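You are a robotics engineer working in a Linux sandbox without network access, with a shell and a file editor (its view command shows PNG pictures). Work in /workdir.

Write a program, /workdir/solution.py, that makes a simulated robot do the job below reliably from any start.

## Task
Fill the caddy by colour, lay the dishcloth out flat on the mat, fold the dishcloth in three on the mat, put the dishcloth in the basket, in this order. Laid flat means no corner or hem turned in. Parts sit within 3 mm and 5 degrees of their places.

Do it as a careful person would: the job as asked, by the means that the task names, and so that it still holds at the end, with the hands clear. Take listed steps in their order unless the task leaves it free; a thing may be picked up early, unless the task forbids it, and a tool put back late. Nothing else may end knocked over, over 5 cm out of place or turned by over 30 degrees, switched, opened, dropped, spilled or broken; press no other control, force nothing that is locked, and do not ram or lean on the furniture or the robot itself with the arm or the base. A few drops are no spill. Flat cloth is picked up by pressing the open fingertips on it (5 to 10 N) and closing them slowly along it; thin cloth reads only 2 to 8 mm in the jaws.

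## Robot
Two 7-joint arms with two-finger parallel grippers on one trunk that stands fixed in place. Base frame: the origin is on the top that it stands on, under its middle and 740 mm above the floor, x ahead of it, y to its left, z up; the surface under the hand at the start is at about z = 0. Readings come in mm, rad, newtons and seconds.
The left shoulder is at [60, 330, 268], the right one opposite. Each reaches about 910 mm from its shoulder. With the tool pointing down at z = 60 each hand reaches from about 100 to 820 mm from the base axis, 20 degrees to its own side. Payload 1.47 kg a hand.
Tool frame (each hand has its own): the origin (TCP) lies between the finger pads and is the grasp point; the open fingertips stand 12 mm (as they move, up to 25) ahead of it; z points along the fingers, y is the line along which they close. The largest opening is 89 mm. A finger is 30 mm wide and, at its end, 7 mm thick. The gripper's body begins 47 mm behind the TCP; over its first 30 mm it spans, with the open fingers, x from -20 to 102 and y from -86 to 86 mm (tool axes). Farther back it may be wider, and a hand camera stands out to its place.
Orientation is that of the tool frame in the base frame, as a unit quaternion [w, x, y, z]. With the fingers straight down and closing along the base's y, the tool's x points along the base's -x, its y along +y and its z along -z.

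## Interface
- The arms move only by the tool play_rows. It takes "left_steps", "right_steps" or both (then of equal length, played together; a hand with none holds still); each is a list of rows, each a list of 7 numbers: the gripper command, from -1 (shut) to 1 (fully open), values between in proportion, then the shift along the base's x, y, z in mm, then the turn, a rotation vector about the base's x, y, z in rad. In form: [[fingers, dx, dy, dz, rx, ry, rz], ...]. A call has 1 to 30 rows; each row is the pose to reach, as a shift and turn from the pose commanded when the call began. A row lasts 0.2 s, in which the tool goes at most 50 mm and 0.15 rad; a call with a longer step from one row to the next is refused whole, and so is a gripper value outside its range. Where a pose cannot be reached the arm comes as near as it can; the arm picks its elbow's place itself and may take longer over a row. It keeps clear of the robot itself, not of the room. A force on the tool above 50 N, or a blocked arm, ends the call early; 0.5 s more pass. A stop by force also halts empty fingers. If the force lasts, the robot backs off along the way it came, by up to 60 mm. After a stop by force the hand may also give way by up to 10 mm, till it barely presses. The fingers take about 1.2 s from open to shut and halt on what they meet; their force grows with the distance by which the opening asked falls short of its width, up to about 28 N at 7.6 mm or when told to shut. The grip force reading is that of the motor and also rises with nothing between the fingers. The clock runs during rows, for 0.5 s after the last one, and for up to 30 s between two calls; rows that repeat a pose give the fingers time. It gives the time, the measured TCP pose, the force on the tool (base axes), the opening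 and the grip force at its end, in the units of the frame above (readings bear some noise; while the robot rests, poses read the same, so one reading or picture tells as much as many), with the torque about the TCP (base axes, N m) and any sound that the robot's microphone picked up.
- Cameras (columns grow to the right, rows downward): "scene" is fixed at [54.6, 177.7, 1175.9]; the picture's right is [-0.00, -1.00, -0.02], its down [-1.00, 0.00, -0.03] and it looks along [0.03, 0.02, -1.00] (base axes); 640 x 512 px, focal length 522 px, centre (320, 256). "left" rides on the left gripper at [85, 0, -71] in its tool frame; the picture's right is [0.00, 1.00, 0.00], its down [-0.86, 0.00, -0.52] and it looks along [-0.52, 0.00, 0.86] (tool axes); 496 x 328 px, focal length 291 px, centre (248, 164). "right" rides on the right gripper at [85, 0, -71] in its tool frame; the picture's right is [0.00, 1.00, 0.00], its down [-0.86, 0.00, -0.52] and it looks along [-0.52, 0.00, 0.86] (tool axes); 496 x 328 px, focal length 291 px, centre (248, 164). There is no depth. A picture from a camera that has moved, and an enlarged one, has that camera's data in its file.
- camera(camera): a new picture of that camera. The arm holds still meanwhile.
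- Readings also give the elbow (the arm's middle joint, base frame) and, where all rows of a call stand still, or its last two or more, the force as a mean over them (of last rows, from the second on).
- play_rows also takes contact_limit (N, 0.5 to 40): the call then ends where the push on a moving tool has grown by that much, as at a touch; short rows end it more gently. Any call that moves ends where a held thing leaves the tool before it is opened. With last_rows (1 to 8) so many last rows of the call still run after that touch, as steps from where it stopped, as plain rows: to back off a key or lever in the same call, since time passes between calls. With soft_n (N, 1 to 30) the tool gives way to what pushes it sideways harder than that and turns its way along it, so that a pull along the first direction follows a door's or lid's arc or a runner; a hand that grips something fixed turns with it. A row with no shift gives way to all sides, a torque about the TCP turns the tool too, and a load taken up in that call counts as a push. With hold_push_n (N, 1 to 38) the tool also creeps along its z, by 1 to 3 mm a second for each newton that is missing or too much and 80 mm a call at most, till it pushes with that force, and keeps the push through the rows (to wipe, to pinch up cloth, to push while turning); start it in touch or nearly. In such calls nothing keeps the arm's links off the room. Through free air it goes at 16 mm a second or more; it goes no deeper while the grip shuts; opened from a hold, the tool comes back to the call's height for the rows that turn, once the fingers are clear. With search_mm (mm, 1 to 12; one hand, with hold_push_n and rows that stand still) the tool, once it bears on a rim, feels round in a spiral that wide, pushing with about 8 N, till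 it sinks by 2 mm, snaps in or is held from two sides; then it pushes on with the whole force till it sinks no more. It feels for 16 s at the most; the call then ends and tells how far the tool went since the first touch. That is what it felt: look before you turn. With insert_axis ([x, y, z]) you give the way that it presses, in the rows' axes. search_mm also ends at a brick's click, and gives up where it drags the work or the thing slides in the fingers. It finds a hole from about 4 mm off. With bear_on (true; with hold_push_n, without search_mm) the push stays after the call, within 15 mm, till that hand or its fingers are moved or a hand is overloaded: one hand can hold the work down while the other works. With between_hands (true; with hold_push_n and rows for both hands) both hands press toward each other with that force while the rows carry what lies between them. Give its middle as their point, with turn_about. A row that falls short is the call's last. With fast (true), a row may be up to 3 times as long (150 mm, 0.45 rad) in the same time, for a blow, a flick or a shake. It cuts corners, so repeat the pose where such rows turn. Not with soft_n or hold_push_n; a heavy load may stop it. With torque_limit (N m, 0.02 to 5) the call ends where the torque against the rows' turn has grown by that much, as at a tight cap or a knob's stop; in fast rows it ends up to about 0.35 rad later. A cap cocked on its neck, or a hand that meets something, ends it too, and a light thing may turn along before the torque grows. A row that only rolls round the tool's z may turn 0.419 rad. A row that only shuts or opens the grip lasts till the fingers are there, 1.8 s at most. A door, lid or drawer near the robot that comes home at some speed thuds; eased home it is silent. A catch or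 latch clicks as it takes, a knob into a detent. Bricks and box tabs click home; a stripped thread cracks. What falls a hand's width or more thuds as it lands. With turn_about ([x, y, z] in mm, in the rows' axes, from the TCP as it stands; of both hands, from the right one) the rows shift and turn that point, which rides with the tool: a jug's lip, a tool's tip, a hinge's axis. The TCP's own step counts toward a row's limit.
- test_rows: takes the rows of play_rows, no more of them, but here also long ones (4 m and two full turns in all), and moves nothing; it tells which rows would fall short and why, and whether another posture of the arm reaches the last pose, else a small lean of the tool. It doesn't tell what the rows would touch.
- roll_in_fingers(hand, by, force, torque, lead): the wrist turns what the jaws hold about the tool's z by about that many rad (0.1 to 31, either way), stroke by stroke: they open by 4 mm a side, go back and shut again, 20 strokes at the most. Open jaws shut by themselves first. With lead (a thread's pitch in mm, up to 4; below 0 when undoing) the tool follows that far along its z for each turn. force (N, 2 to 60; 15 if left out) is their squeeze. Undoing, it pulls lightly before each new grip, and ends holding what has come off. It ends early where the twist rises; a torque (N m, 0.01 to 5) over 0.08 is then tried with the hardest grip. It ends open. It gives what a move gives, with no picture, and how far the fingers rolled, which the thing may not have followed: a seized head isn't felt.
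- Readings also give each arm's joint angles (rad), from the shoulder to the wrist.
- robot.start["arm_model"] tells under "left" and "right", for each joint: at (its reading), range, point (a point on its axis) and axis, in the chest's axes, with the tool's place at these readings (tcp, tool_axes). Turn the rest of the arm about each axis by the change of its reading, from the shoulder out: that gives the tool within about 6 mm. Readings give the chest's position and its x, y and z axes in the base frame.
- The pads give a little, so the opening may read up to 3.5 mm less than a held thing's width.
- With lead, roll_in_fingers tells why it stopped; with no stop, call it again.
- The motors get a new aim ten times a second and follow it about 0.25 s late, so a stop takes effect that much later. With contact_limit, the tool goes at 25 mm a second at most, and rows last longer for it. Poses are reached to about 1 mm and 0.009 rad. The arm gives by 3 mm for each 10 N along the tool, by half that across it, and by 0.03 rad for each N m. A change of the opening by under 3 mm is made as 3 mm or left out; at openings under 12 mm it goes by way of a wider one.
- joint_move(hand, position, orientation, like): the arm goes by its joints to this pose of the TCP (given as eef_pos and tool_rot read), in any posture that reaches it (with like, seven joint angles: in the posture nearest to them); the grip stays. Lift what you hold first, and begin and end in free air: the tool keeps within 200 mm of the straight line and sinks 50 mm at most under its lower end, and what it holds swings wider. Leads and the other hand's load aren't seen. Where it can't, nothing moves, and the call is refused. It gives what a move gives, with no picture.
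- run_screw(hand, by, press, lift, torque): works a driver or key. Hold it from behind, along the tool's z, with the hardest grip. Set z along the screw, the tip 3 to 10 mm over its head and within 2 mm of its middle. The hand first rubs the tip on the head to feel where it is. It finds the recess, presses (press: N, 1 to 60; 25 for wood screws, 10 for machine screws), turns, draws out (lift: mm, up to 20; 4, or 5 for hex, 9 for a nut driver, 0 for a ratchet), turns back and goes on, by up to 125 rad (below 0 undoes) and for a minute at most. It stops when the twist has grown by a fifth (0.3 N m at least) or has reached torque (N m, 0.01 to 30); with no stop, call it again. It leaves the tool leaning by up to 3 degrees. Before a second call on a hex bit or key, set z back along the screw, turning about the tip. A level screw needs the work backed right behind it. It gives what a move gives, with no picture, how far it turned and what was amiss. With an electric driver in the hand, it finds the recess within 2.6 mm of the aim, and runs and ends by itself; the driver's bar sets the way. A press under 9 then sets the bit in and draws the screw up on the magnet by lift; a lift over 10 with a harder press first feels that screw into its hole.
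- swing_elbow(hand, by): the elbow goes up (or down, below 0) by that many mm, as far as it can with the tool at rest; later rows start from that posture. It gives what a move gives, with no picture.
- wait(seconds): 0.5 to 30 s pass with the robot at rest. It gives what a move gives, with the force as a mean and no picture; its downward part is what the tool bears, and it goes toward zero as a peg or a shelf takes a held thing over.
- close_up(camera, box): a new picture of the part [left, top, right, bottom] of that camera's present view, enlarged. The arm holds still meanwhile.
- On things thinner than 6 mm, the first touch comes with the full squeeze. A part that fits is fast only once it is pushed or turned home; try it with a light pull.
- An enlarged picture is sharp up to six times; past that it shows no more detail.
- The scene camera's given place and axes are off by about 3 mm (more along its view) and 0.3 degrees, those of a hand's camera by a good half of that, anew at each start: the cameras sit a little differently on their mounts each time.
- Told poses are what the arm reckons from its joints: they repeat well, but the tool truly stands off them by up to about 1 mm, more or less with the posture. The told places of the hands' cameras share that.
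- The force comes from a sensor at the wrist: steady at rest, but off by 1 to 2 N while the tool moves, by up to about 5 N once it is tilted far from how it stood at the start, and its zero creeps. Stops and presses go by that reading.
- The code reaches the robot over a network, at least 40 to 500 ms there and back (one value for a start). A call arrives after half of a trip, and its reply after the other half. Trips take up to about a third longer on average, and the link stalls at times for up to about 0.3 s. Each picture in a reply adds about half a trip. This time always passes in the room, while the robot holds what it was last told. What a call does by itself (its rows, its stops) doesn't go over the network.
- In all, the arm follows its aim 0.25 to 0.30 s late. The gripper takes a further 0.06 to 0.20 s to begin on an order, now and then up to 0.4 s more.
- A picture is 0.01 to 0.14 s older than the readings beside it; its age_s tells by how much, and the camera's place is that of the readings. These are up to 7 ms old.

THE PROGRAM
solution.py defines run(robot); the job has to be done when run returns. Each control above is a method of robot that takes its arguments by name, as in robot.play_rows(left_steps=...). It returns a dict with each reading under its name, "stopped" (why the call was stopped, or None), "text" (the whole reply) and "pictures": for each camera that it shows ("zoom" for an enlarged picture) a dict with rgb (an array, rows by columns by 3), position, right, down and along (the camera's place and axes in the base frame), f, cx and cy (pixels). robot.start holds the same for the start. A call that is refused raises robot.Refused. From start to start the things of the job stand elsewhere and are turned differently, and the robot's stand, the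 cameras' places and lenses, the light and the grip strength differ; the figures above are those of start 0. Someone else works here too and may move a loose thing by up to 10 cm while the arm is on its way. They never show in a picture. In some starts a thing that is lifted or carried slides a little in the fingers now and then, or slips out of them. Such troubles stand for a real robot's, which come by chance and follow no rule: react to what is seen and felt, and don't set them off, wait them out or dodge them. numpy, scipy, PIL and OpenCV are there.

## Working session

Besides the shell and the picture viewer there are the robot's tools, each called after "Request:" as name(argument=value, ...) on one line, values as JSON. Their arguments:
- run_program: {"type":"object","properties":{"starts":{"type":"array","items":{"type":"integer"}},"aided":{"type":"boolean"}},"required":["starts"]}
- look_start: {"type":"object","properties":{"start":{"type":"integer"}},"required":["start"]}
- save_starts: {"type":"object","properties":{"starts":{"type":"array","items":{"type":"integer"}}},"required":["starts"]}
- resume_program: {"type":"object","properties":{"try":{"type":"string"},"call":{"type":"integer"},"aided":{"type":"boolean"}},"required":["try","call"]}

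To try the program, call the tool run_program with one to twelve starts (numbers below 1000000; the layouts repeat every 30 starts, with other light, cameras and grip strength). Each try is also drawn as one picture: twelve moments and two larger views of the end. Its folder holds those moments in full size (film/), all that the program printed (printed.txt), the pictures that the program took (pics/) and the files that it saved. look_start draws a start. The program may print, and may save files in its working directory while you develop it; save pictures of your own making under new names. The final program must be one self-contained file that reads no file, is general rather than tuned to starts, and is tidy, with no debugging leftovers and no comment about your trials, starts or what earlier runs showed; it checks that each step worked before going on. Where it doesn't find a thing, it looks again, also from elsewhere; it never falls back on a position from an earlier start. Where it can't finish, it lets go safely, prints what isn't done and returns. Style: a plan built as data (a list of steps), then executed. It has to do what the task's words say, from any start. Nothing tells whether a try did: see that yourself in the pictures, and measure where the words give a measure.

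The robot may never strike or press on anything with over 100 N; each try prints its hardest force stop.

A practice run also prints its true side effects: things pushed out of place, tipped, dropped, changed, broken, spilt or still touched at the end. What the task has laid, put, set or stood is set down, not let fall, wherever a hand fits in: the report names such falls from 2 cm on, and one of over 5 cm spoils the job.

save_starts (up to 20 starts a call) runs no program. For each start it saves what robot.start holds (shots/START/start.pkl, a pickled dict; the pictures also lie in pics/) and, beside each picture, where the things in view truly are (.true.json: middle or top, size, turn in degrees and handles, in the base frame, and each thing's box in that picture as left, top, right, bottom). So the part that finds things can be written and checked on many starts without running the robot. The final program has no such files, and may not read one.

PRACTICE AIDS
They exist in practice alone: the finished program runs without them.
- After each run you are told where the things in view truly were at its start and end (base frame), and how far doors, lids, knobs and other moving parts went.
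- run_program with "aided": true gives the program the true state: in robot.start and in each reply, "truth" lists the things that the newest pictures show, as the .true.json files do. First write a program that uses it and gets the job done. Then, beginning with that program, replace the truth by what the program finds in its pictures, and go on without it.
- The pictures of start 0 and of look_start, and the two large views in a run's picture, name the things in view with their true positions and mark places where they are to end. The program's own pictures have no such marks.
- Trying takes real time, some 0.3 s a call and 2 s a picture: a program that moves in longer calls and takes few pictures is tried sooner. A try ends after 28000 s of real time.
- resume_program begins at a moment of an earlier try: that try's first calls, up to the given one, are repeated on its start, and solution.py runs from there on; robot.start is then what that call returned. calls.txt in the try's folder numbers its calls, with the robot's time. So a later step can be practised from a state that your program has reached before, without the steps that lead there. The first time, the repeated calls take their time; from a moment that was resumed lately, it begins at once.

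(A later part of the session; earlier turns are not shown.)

View /workdir/dev/t.png

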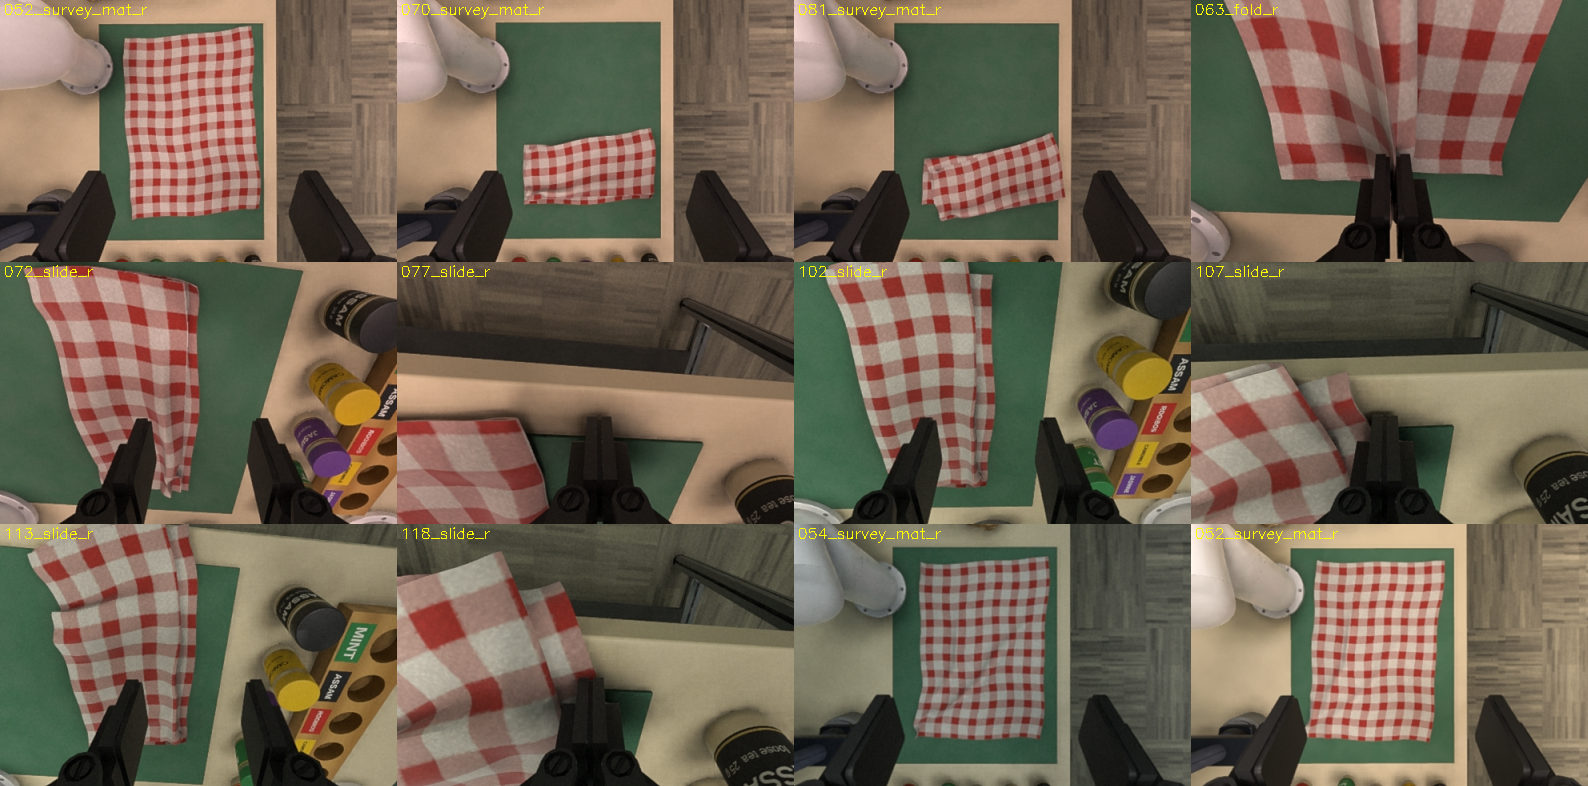

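```bash
cd /workdir; ls; ls runs | tail -20; wc -l src/*.py; cat mk.sh; cat dev/x5.py dev/x8.py
```

```text
dev
mk.sh
pics
runs
shots
solution.py
src
start0
048_start1
048_start10
048_start12
048_start14
048_start26
048_start5
049_start12
050_start1
051_start0
051_start10
051_start12
051_start14
051_start15
051_start19
051_start22
051_start24
051_start4
051_start6
051_start7
051_start9
  231 src/a_motion.py
  366 src/b_vision.py
  205 src/c_tins.py
  366 src/d_cloth.py
   54 src/e_plan.py
 1222 total
#!/bin/bash
cd /workdir; cat src/a_motion.py src/b_vision.py src/c_tins.py src/d_cloth.py src/e_plan.py dev/dbg.py dev/$1.py > solution.py; python3 -m pyflakes solution.py 2>/dev/null | grep -i undefined; python3 -c "import solution"; rm -f log.txt
PLAN=[PLAN[0],PLAN[2]._replace(tries=4),PLAN[3]._replace(tries=1),PLAN[4]._replace(tries=1)]
run=guarded(run)
PLAN=[PLAN[0],PLAN[1],PLAN[2]._replace(tries=8),PLAN[3]._replace(tries=2),PLAN[4]._replace(tries=2)]
run=guarded(run)
```

```bash
cd /workdir; cat src/a_motion.py src/b_vision.py
```

```text
import collections
import itertools
import math

import cv2
import numpy as np
from scipy import ndimage as ndi
from scipy.sparse.csgraph import shortest_path
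from scipy.spatial.transform import Rotation

HANDS = ('left', 'right')
ARM_BASE = {'left': np.array([60.0, 330.0]), 'right': np.array([60.0, -330.0])}
SHOULDER_Z = 268
TIP = 25                      # fingertips ahead of the TCP
OPEN_SHORTER = 13             # by so much less when the jaws are wide open
WRIST = 272                   # wrist centre behind the fingertips
WRIST_OFFSET = 76
OPEN = 89
POINTING_DOWN = Rotation.from_quat([0, 1, 0, 0])


# ---------------------------------------------------------------- geometry

def unit(degrees):
    return np.array([math.cos(math.radians(degrees)), math.sin(math.radians(degrees))])


def heading(v):
    return math.degrees(math.atan2(v[1], v[0]))


def length(v):
    return float(np.linalg.norm(v))


def left_of(v):
    return np.array([-v[1], v[0]])


def turn_between(first, second):
    return (heading(second) - heading(first) + 180) % 360 - 180


def pose(xy, z, yaw, lean=(0, 0)):
    """Where the fingertips are, in mm, and how the hand is turned, in degrees.

    At yaw 0 the jaws close along y and the camera is on the side of -x. The fingers point
    toward the lean.
    """
    return np.array([xy[0], xy[1], z, yaw, lean[0], lean[1]], float)


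def lean_rotation(lean):
    return Rotation.from_rotvec(np.radians([lean[1], -lean[0], 0]))


def tool_frame(p):
    turn = lean_rotation(p[4:]) * Rotation.from_euler('z', p[3], degrees=True) * POINTING_DOWN
    return p[:3] - turn.apply([0, 0, TIP]), turn


def view_pose(xy, height, yaw):
    """The pose in which the hand's camera looks straight down on xy."""
    return pose(np.asarray(xy) + 23 * unit(yaw), height - 126, yaw, -31 * unit(yaw))


def within_reach(hand, p):
    """The pose, leaned as far as it takes to reach it with the elbow clear of the wall behind."""
    out = p[:2] - ARM_BASE[hand]
    radius = length(out)
    out = out / radius
    extra = np.array(sorted(np.arange(-45, 60, 0.5), key=abs))
    inward, across = np.radians(extra - p[4:] @ out), math.radians(p[4:] @ left_of(out))
    wrist_out = np.hypot(radius + WRIST * np.sin(inward), WRIST * math.sin(across)) - WRIST_OFFSET * np.cos(inward)
    wrist_up = p[2] + WRIST * np.cos(np.hypot(inward, across)) + WRIST_OFFSET * np.sin(inward) - SHOULDER_Z
    nearest = np.interp(wrist_up, [20, 150], [175, np.interp(abs(heading(out)), [60, 72], [245, 110])])
    fits = (wrist_out >= nearest) & (np.hypot(wrist_out, wrist_up) < 625)
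    return np.r_[p[:4], p[4:] - extra[np.argmax(fits)] * out]


def can_pinch(hand, xy, slack=0):
    """Whether the hand reaches a place on the table with its fingers pointing straight down."""
    return 280 - slack < length(xy - ARM_BASE[hand]) < 680 + slack


def rows_between(first, second, mm, degrees=7.5):
    """How many rows of at most so many mm and degrees lead from some poses to others."""
    way = second - first
    return math.ceil(max(np.linalg.norm(way[:, :3], axis=1).max() / mm, np.linalg.norm(way[:, 3:], axis=1).max() / degrees))


def way_round(start, goal, obstacles, clearance):
    """The corners of the shortest way to a goal that keeps clear of some points, or None."""
    obstacles = np.array(obstacles)
    corners = [point + 1.15 * clearance * unit(angle) for point in obstacles for angle in range(0, 360, 45)]
    low = np.minimum(start, goal) - [10, 5]
    points = np.array([start, goal] + [point for point in corners if (point > low).all()])
    needed = np.minimum(clearance, np.linalg.norm(points[:2, None] - obstacles, axis=2).min(0) - 1)
    shares = np.linspace(0, 1, 60)[:, None, None]
    costs = [[length(b - a) + 20 if (np.linalg.norm(a + shares * (b - a) - obstacles, axis=2) > needed).all() else 0
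              for b in points] for a in points]
    before = shortest_path(np.array(costs), indices=1, return_predecessors=True)[1]
    way = [0]
    while before[way[-1]] >= 0:
        way.append(before[way[-1]])
    return list(points[way[1:]]) or None


def yaw_margin(hand, xy, yaw):
    """Degrees that the last wrist joint has left at this yaw."""
    return 170 - abs(yaw - heading(np.asarray(xy) - ARM_BASE[hand]) + 180)


def best_yaw(hand, stations, present, period=180):
    """The offset, in whole periods, that suits a series of (place, yaw) best."""
    def cost(offset):
        margin = min(yaw_margin(hand, xy, yaw + offset) for xy, yaw in stations)
        camera = min(length(xy - 95 * unit(yaw + offset) - base) for xy, yaw in stations for base in ARM_BASE.values())
        return 20 * max(0, 15 - margin) + 20 * max(0, 150 - camera) + abs(stations[0][1] + offset - present)
    return min(range(-720, 540, period), key=cost)


# ---------------------------------------------------------------- motion

class Arms:
    """Both arms, moved by fingertip poses."""

    def __init__(self, robot):
        self.robot = robot
        self.readings = dict(robot.start)
        self.opening = {hand: OPEN for hand in HANDS}
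        self.yaw = {hand: 0.0 for hand in HANDS}

    def note(self, reply):
        self.readings.update(reply)
        return reply

    def frame(self, hand):
        w, x, y, z = self.readings[hand + '_tool_rot']
        return np.array(self.readings[hand + '_eef_pos'], float), Rotation.from_quat([x, y, z, w])

    def pose(self, hand):
        tcp, turn = self.frame(hand)
        along = turn.apply([0, 0, 1.0])
        sideways = length(along[:2])
        lean = along[:2] / max(sideways, 1e-9) * math.degrees(math.atan2(sideways, -along[2]))
        yaw = heading((lean_rotation(lean).inv() * turn).apply([-1.0, 0, 0]))
        return np.r_[tcp + TIP * along, yaw + 360 * round((self.yaw[hand] - yaw) / 360), lean]

    def gap(self, hand):
        return self.readings[hand + '_finger_gap']

    def force(self, hand):
        return np.array(self.readings[hand + '_contact_force'], float)

    def raised(self, hand, by):
        return self.pose(hand) + [0, 0, by, 0, 0, 0]

    def poses(self, hands):
        return np.array([self.pose(hand) for hand in hands])

    def rows(self, ways, step):
        """Poses, one per row and hand, that lead the hands together through their waypoints."""
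        here = self.poses(ways)
        rows = [here]
        for there in np.array(list(ways.values())).transpose(1, 0, 2):
            fine = [np.array([within_reach(hand, p) for hand, p in zip(ways, sample)])
                    for sample in np.linspace(here, there, max(rows_between(here, there, 4, 1), 1) + 1)[1:]]
            for sample, following in zip(fine, fine[1:] + [None]):
                if following is None or rows_between(rows[-1], following, step) > 1:
                    rows += list(np.linspace(rows[-1], sample, max(rows_between(rows[-1], sample, step), 1) + 1)[1:])
            here = there
        return rows[1:]

    def move(self, ways, step=44, opening=None, shutting=False, pause=0, rest=0, **options):
        """Takes each hand through its list of poses. Returns why it stopped early, or None.

        The jaws go to their opening at once, or shut evenly on the way.
        """
        rows = self.rows(ways, step)
        shares = np.linspace(1, 0, len(rows) + 1)[1:] if shutting else []
        rows = [self.poses(ways)] * pause + rows + rows[-1:] * rest
        start = dict(self.opening)
        if shutting or opening is not None:
            self.opening.update(dict.fromkeys(ways, opening or 0))
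        while rows:
            here = self.poses(ways)
            lead = list(np.linspace(here, rows[0], rows_between(here, rows[0], 47, 8) + 1)[1:-1])[:20]
            batch, rows = lead + rows[:30 - len(lead)], rows[30 - len(lead):]
            steps = {}
            for i, hand in enumerate(ways):
                tcp, turn = self.frame(hand)
                openings = itertools.chain(np.multiply(shares, start[hand]).tolist(), itertools.repeat(self.opening[hand]))
                steps[hand + '_steps'] = [
                    [2 * gap / OPEN - 1, *(p - tcp).tolist(), *(r * turn.inv()).as_rotvec().tolist()]
                    for gap, (p, r) in zip(openings, (tool_frame(row[i]) for row in batch))]
                self.yaw[hand] = batch[len(batch) // 2][i][3]
            stopped = self.note(self.robot.play_rows(**steps, **options))['stopped']
            self.yaw.update({hand: self.pose(hand)[3] for hand in ways})
            if stopped:
                return stopped
        return None

    def go(self, hand, *poses, **options):
        return self.move({hand: poses}, **options)

    def swing(self, hand, goal):
        """Takes the left or right arm to a pose by its joints, so that its elbow points straight back from the hand."""
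        tcp, turn = tool_frame(within_reach(hand, goal))
        bearing = math.radians(heading(goal[:2] - ARM_BASE[hand]))
        posture = [-bearing if hand == 'left' else bearing, -0.6, 0, 2, 0, 1.7, math.radians(goal[3] + 180) - bearing]
        self.yaw[hand] = goal[3]
        return self.note(self.robot.joint_move(hand=hand, position=tcp.tolist(), orientation=np.roll(turn.as_quat(), 1).tolist(),
                                               like=posture))['stopped']

    def centre_elbow(self, hand):
        """Brings an elbow that has drifted to one side back over its arm's base."""
        if abs(self.readings[hand + '_joint angles'][2]) > 0.4:
            self.swing(hand, self.pose(hand))

    def jaws(self, hands, openings, **options):
        """Takes the jaws through these openings, one a row, with the hands at rest."""
        rows = [[2 * float(opening) / OPEN - 1, 0, 0, 0, 0, 0, 0] for opening in openings]
        self.opening.update(dict.fromkeys(hands, float(openings[-1])))
        return self.note(self.robot.play_rows(**{hand + '_steps': rows for hand in hands}, **options))['stopped']

    def picture(self, hand, box=None):
        if box is None:
            return self.note(self.robot.camera(camera=hand))['pictures'][hand]
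        return self.note(self.robot.close_up(camera=hand, box=box))['pictures']['zoom']


# ---------------------------------------------------------------- seeing

# Colours are (log red/green, log green/blue), with each camera's cast taken out by the mat's green.
MAT_GREEN = np.array([-0.42, 0.26])
CADDY_WOOD = np.array([0.23, 0.47])
WICKER = np.array([0.22, 0.46])

FINGER_DEPTH = 100            # from a hand's camera to its fingers
TABLE_EDGE = 500
MAT_TOP = 3
CLOTH_LENGTH, CLOTH_WIDTH = 420, 300
TIN_RADIUS, TIN_HEIGHT = 20, 72
CADDY_SIZE, CADDY_TOP = (300, 88), 28
HOLE_RADIUS, HOLE_PITCH, HOLE_ROW, LABEL_ROW = 21, 58, -12, 28
BASKET_SIZE, BASKET_RIM, BASKET_FLOOR = (370, 210), 42, 8

Corner = collections.namedtuple('Corner', 'point outward angle')


def blurred(image, sigma):
    return cv2.GaussianBlur(np.asarray(image, np.float32), (0, 0), sigma)


def disc(radius):
    return cv2.getStructuringElement(cv2.MORPH_ELLIPSE, (2 * radius + 1,) * 2)


def grown(mask, radius):
    return cv2.dilate(mask.astype(np.uint8), disc(radius)) > 0


def shrunk(mask, radius):
    return cv2.erode(mask.astype(np.uint8), disc(radius)) > 0


def largest_part(mask, weight=None):
    labels, count = ndi.label(mask)
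    if not count:
        return mask
    return labels == 1 + np.argmax(ndi.sum(mask if weight is None else weight, labels, range(1, count + 1)))


def colours(picture):
    """Log brightness and the two colour ratios of each pixel."""
    logs = np.log(blurred(picture['rgb'], 0.7) + 4)
    return np.dstack([logs.mean(2), logs[..., 0] - logs[..., 1], logs[..., 1] - logs[..., 2]])


def colour_cast(picture):
    """The camera's cast, from a picture that shows a good part of the mat."""
    ratios = colours(picture)[..., 1:]
    green = ratios[..., 0] < np.percentile(ratios[..., 0], 3) + 0.12
    return np.median(ratios[green], axis=0) - MAT_GREEN


def project(picture, points):
    rays = np.asarray(points, float) - picture['position']
    scale = picture['f'] / np.maximum(rays @ picture['along'], 1e-6)
    return np.stack([picture['cx'] + scale * (rays @ picture['right']),
                     picture['cy'] + scale * (rays @ picture['down'])], -1)


def own_fingers(picture):
    """The near-black shapes that reach into a hand camera's picture from its lower edge."""
    brightness = blurred(picture['rgb'], 1.5).max(2)
    redness = colours(picture)[..., 1]
    low = (np.arange(len(brightness))[:, None] - picture['cy']) / picture['f'] > 0.08
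    dark = (brightness < 0.36 * np.percentile(brightness, 90)) & low & (redness > -0.2) & (redness < 0.5)
    labels = ndi.label(grown(shrunk(dark, 3), 3))[0]
    return grown(np.isin(labels, labels[-1][labels[-1] > 0]), 4)


def anchored(picture, tcp):
    """A hand camera's picture with its place shifted sideways so that the fingers stand evenly about the TCP."""
    low = slice(int(picture['cy'] + 0.14 * picture['f']), None)
    brightness = np.log(blurred(picture['rgb'], 0.8).max(2) + 10)
    edges = (abs(cv2.Sobel(brightness, -1, 1, 0)) * own_fingers(picture))[low]
    shifts = np.arange(-24, 25)
    match = np.array([(edges * np.roll(edges[:, ::-1], shift, 1)).sum() for shift in shifts])
    weights = np.maximum(match - 0.85 * match.max(), 1e-9)
    middle = (shifts @ weights / weights.sum() + edges.shape[1]) / 2 - picture['cx']
    position, right = np.array(picture['position']), np.array(picture['right'])
    return dict(picture, position=position + right * ((tcp - position) @ right - FINGER_DEPTH * middle / picture['f']))


def has_slid(before, after):
    """Whether the thing between the fingers has shifted; one of two bands of it may be hidden."""
    x, y, f = int(before['cx']), int(before['cy']), before['f']
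    def detail(picture, top, bottom, margin):
        grey = np.log(blurred(picture['rgb'], 1).mean(2) + 15)
        return (grey - blurred(grey, 6))[y + int(top * f) - margin:y + int(bottom * f) + margin,
                                         x - int(0.09 * f) - margin:x + int(0.09 * f) + margin]
    match = max((cv2.matchTemplate(detail(after, *band, 12), detail(before, *band, 0), cv2.TM_CCOEFF_NORMED)
                 for band in ((0.03, 0.2), (0.17, 0.45))), key=np.max)
    return match.max() < 0.5 or length(np.subtract(np.unravel_index(match.argmax(), match.shape), 12)) > 4


class Plan:
    """A picture redrawn as a plan of the level z, a cell a millimetre; rows run along x."""

    def __init__(self, picture, cast, middle, half_size, z):
        self.origin = np.round(np.asarray(middle, float) - half_size)
        self.xy = self.origin + np.indices(2 * np.broadcast_to(half_size, 2) + 1).transpose(1, 2, 0)
        pixels = project(picture, np.dstack([self.xy, np.full(self.xy.shape[:2], z)])).astype(np.float32) - 0.5
        redraw = lambda image: cv2.remap(image.astype(np.float32), pixels, None, cv2.INTER_LINEAR)
        self.seen = redraw(~own_fingers(picture)) > 0.99
        self.colour = redraw(colours(picture) - np.r_[0, cast])

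    def at(self, image, points):
        cells = np.moveaxis(np.asarray(points, float) - self.origin, -1, 0)
        if image.ndim == 3:
            return np.stack([ndi.map_coordinates(layer, cells, order=1) for layer in np.moveaxis(image, 2, 0)], -1)
        return ndi.map_coordinates(image.astype(np.float32), cells, order=1)

    def likeness(self, ratios, tolerance):
        return np.exp(-((self.colour[..., 1:] - ratios) ** 2).sum(2) / tolerance ** 2) * self.seen


def fit_shape(plan, likeness, shape, reach, angles):
    """Where a shape (weights over its own coordinates) fits best: middle, long axis and fit from 0 to 1."""
    coarse = blurred(likeness, 1)[::2, ::2]
    cells = np.indices((reach + 1,) * 2).transpose(1, 2, 0) * 2.0 - reach
    def fit(angle):
        weights = shape(cells @ unit(angle), cells @ unit(angle + 90)).astype(np.float32)
        scores = cv2.filter2D(coarse, -1, weights / weights[weights > 0].sum(), borderType=cv2.BORDER_CONSTANT)
        return float(scores.max()), angle, np.unravel_index(scores.argmax(), scores.shape)
    rough = max(map(fit, angles))[1]
    score, angle, cell = max(map(fit, rough + np.arange(-3, 3.1, 0.5)))
    return plan.origin + 2 * np.array(cell), unit(angle), score


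def circle(radius):
    """An outline, as 36 points and their outward directions."""
    outward = np.array([unit(angle) for angle in range(0, 360, 10)])
    return radius * outward, outward


def oblong(angle):
    """The outline of a tin that lies on its side."""
    axes = np.array([unit(angle), unit(angle + 90)])
    sides = [((u, side * TIN_RADIUS), (0, side)) for side in (-1, 1) for u in np.linspace(-30, 30, 12)]
    ends = [((side * TIN_HEIGHT / 2, v), (side, 0)) for side in (-1, 1) for v in np.linspace(-14, 14, 6)]
    return tuple(np.array(part) @ axes for part in zip(*sides, *ends))


def contrasts(plan, middles, outline):
    """The contrasts across an outline that is laid round each of these middles, the weakest first."""
    points, outward = outline
    inner, outer = (plan.at(plan.colour, middles[:, None] + points + side * outward) for side in (-2, 2))
    return np.sort(np.linalg.norm(inner - outer, axis=2), axis=1)


def centre_outline(plan, near, outline, within):
    """The middle, within so many mm of a point, round which an outline is clearest."""
    for reach, pitch in ((within, 1.0), (1.5, 0.25)):
        steps = np.arange(-reach, reach + pitch / 2, pitch)
        middles = near + np.array(list(itertools.product(steps, steps)))
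        near = middles[np.argmax(contrasts(plan, middles, outline)[:, 4:26].mean(1))]
    return near


def find_slots(plan):
    """The caddy's holes, each as its middle and the place and colour of its label; plan at the caddy's top."""
    def shape(along, across):
        board = (abs(along) < CADDY_SIZE[0] / 2) & (abs(across) < CADDY_SIZE[1] / 2)
        around = (abs(along) < CADDY_SIZE[0] / 2 + 10) & (abs(across) < CADDY_SIZE[1] / 2 + 10) & ~board
        from_hole = abs((along + HOLE_PITCH / 2) % HOLE_PITCH - HOLE_PITCH / 2)
        hole = np.hypot(from_hole, across - HOLE_ROW) < HOLE_RADIUS
        label = board & (from_hole < 23) & (abs(across - LABEL_ROW) < 13)
        return 1.0 * (board & ~hole & ~label) - around - label
    middle, axis, fit = fit_shape(plan, plan.likeness(CADDY_WOOD, 0.16), shape, 176, range(0, 360, 5))
    if fit < 0.25:
        return []
    slots = []
    for i in range(-2, 3):
        column = middle + i * HOLE_PITCH * axis
        margins = [[column + u * axis + (LABEL_ROW + side * v) * left_of(axis) for u in range(-14, 15, 2)]
                   for side in (-1, 1) for v in range(6, 13)]
        colour = max(np.median(plan.at(plan.colour, margins), axis=1), key=lambda c: length(c[1:] - CADDY_WOOD))
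        slots.append((column + HOLE_ROW * left_of(axis), column + LABEL_ROW * left_of(axis), colour))
    return slots


def tin_likeness(plan, label_colour):
    """How much each cell has the colour of a label, in sun or shade, where a tin can be."""
    hue = label_colour[1:] * (length(label_colour[1:]) > 0.25)
    palest = np.clip(0.7 - 0.8 * (plan.colour[..., 0] - label_colour[0]), 0.55, 0.9)
    strength = np.clip(plan.colour[..., 1:] @ hue / (hue @ hue + 1e-6), palest, 2)
    like = plan.likeness(strength[..., None] * hue, 0.16 + 0.15 * strength * length(hue))
    free = np.min([np.linalg.norm(plan.xy - base, axis=2) for base in (*ARM_BASE.values(), (0, 0))], axis=0) > 65
    return like * free * (plan.xy[..., 0] < TABLE_EDGE + 8)


def disc_mean(image, radius):
    weights = disc(radius).astype(np.float32)
    return cv2.filter2D(image.astype(np.float32), -1, weights / weights.sum())


def find_tin(plan, label_colour):
    """The middle of the lid that has this label's colour, or None; plan at the lids' level."""
    brightness = plan.colour[..., 0]
    like = tin_likeness(plan, label_colour) * np.exp(-((brightness - label_colour[0] - 0.12) / 0.75) ** 4)
    fit = disc_mean(like, 14) * np.exp(-disc_mean((brightness - blurred(brightness, 3)) ** 2, 14) / 0.08 ** 2)
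    candidates = ((fit > 0.4) & shrunk(plan.seen, TIN_RADIUS))[::2, ::2]
    middles, fit = plan.xy[::2, ::2][candidates], fit[::2, ::2][candidates]
    scores = fit * np.minimum(contrasts(plan, middles, circle(TIN_RADIUS))[:, 4:13].mean(1), 0.3)
    find_tin.s=(scores.max(initial=0),len(scores) and scores[np.linalg.norm(middles-middles[np.argmax(scores)],axis=1)>25].max(initial=0)) #DEV
    if scores.max(initial=0) < 0.155:
        return None
    return centre_outline(plan, middles[np.argmax(scores)], circle(TIN_RADIUS), 3)


def find_fallen_tin(plan, label_colour, label):
    """The middle of a tin that lies on its side and the way to its lid, or None; plan at its axis."""
    like = tin_likeness(plan, label_colour) * (plan.colour[..., 0] < label_colour[0] + 0.7)
    fit = disc_mean(like, 17)
    candidates = ((fit > 0.3) & shrunk(plan.seen, TIN_RADIUS) & (np.linalg.norm(plan.xy - label, axis=2) > 25))[::3, ::3]
    middles, fit = plan.xy[::3, ::3][candidates], fit[::3, ::3][candidates]
    angles = np.arange(0, 180, 10)
    scores = np.array([fit * contrasts(plan, middles, oblong(angle))[:, 5:18].mean(1) for angle in angles])
    find_fallen_tin.s=(scores.max(initial=0),) #DEV
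    if scores.max(initial=0) < 0.1:
        return None
    turn, place = np.unravel_index(scores.argmax(), scores.shape)
    fits = [(centre_outline(plan, middles[place], oblong(angle), 4), angle) for angle in angles[turn] + np.arange(-6, 7, 3)]
    middle, angle = max(fits, key=lambda f: contrasts(plan, f[0][None], oblong(f[1]))[0, 4:26].mean())
    ends = plan.at(disc_mean(like, 5), [[middle + side * 29 * unit(angle) + v * unit(angle + 90) for v in (-8, 0, 8)]
                                        for side in (1, -1)]).mean(1)
    return middle, unit(angle + 180 * np.argmax(ends))


def find_basket(plan):
    """The basket's middle and long axis (pointing away from the robot), or None; plan at its rim."""
    def shape(along, across):
        outside = np.maximum(abs(along) - BASKET_SIZE[0] / 2, abs(across) - BASKET_SIZE[1] / 2)
        return 1.0 * ((outside > -14) & (outside < 0)) - ((outside > 0) & (outside < 12))
    middle, axis, fit = fit_shape(plan, plan.likeness(WICKER, 0.25), shape, 232, range(-90, 90, 4))
    return (middle, axis) if fit > 0.2 else None


def find_mat(plan):
    """The mat's lowest and highest x and y, or None."""
    green = largest_part(grown(shrunk(plan.likeness(MAT_GREEN, 0.2) > 0.5, 2), 2) | cloth_mask(plan))
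    green &= plan.colour[..., 1] < -0.25
    if green.sum() < 20000:
        return None
    return np.percentile(plan.xy[green], [0.1, 99.9], axis=0)


def find_table_edge(plan):
    """The x at which the table gives way to the darker floor; plan at the table's top."""
    bare = shrunk(plan.seen, 3) & ~grown(cloth_mask(plan), 25) & (abs(plan.xy[..., 0] - TABLE_EDGE) < 20)
    darkening = -np.gradient(plan.colour[..., 0], axis=0) * bare
    return plan.origin[0] + np.argmax(darkening.sum(1))


def cloth_mask(plan):
    """The red and white cloth, told from the mat by its redness and from wood by its lack of yellow."""
    red, yellow = plan.colour[..., 1], blurred(plan.colour[..., 2], 1)
    on_table = (plan.xy[..., 0] < TABLE_EDGE - 4) & (np.linalg.norm(plan.xy - ARM_BASE['left'], axis=2) > 72)
    not_green = plan.seen & on_table & (red > -0.2)
    like = not_green & (yellow < 0.125 + 0.13 * np.clip(red, 0, 1.2)) & (yellow > -0.12)
    checks = like & (red > 0.2)
    like |= not_green & grown(like, 2) & grown(red < -0.3, 3)
    like = shrunk(grown(like, 1), 1) & grown(shrunk(checks, 2), 28)
    labels, count = ndi.label(grown(shrunk(like, 1), 1))
    if not count:
        return labels > 0
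    sizes = np.minimum(*(ndi.sum(part, labels, range(1, count + 1)) for part in (checks, red < 0.45)))
    return ndi.binary_fill_holes(labels == 1 + np.argmax(sizes)) & (sizes.max() > 300)


class Sheet:
    """The cloth as seen in a plan."""

    def __init__(self, plan):
        self.plan, self.mask = plan, cloth_mask(plan)
        self.points = plan.xy[self.mask]
        self.on_table = self.points[self.points[:, 0] < TABLE_EDGE - 20]
        self.area = len(self.points) / (CLOTH_LENGTH * CLOTH_WIDTH)

    def tips(self):
        """The corners of the outline, as far as it lies on the table; each is judged by the cloth within 45 mm."""
        if not len(self.on_table):
            return []
        tips = []
        for point in cv2.approxPolyDP(cv2.convexHull(self.on_table.astype(np.int32)), 7, True)[:, 0].astype(float):
            near = self.points[np.linalg.norm(self.points - point, axis=1) < 45]
            tips.append(Corner(point, unit(heading(point - near.mean(0))), 360 * len(near) / (math.pi * 45 ** 2)))
        return tips

    def tip_near(self, point, outward):
        """The tip of the cloth that stands out in a direction, in the neighbourhood of a point."""
        beyond = np.maximum(np.linalg.norm(self.on_table - point, axis=1) - 15, 0)
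        return self.on_table[np.argmax(self.on_table @ outward - 0.4 * beyond)]

    def weave_offset(self, point, direction):
        """By how many degrees the checks near a point are turned from a direction, from -45 to 45."""
        near = shrunk(self.mask, 4) & (np.linalg.norm(self.plan.xy - point, axis=2) < 75)
        along_x, along_y = np.gradient(blurred(self.plan.colour[..., 1], 1.5))
        slope = (along_x + 1j * along_y)[near]
        weave = math.degrees(np.angle((slope ** 4 / np.maximum(abs(slope), 1e-9) ** 2).sum())) / 4
        return (weave - heading(direction) + 45) % 90 - 45

    def edge_point(self, near, inward):
        """Where a line that runs inward through a point first meets the cloth."""
        line = near + np.arange(-25.0, 40)[:, None] * inward
        return line[np.argmax(self.plan.at(self.mask, line) > 0.5)]

    def spreading_corners(self, tried):
        """A right and a left corner to hang the cloth by, or None; the middles of the last spans are given.

        Best are the ends of a long hem that faces away. A short span leaves an end turned over,
        which only the longest span shakes out.
        """
        def cost(pair):
            span = pair[1].point - pair[0].point
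            beyond = ((self.points - pair[0].point) @ left_of(span) < 0).mean()
            covered = abs(self.weave_offset(pair[0].point + span / 2 + left_of(span) / 20, span))
            least, most = sorted(abs(self.weave_offset(corner.point, span)) for corner in pair)
            blunt = sum(max(0, corner.angle - 110) for corner in pair)
            size = max((400 - length(span)) / 4, 0, (length(span) - 440) / 4)
            return 90 * beyond + covered + least + 0.3 * most + blunt + size + abs(heading(span) - 90) / 4
        def can_be_held(right, left):
            span = left.point - right.point
            return (length(span) > 190 and -10 < heading(span) < 145 and can_pinch('right', right.point)
                    and (can_pinch('left', left.point) or right.point[0] > 250 and heading(span) > 80))
        width = lambda pair: length(pair[1].point - pair[0].point)
        repeats = lambda pair: sum(length((pair[0].point + pair[1].point) / 2 - middle) < 60 for middle in tried)
        pairs = [pair for pair in itertools.permutations([tip for tip in self.tips() if tip.angle < 145], 2) if can_be_held(*pair)]
        self.costs = [(round(cost(p)), p[0].point, p[1].point) for p in sorted(pairs, key=cost)] #DEV
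        if not pairs:
            return None
        best = min(pairs, key=cost)
        if width(best) < (CLOTH_LENGTH - 35 if repeats(best) else CLOTH_WIDTH + 5):
            best = max(pairs, key=width)
        return best if repeats(best) < 4 else None

    def direction(self):
        return (cv2.minAreaRect(self.points.astype(np.float32))[2] + 45) % 90 - 45

    def corners(self):
        """Near right, far right, far left, near left."""
        return [self.points[np.argmax(self.points @ unit(self.direction() + diagonal))] for diagonal in (-135, -45, 45, 135)]

    def bluntness(self):
        """The cloth's area within 20 mm of the bluntest corner's tip; a square corner has 400 square mm."""
        depths = [self.points @ unit(self.direction() + diagonal) for diagonal in (-135, -45, 45, 135)]
        return max((depth > depth.max() - 20).sum() for depth in depths)

    def extents(self):
        """The cloth's size from near to far, and from side to side, each at several places."""
        u, v = self.points @ unit(self.direction()), self.points @ unit(self.direction() + 90)
        def across(a, b):
            return np.array([np.ptp(a[abs(b - level) < 2]) for level in np.linspace(b.min() + 30, b.max() - 30, 11)])
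        return across(u, v), across(v, u)

    def share_within(self, middle, axis, size):
        offsets = (self.points - middle) @ np.array([axis, left_of(axis)]).T
        return (abs(offsets) < np.divide(size, 2)).all(1).sum() / max(len(offsets), 1)

    def matches(self, plan):
        """Whether another plan shows the cloth in the same place."""
        differs = (cloth_mask(plan) != (self.plan.at(self.mask, plan.xy) > 0.5)) & plan.seen
        return shrunk(differs, 7).sum() < 300
```

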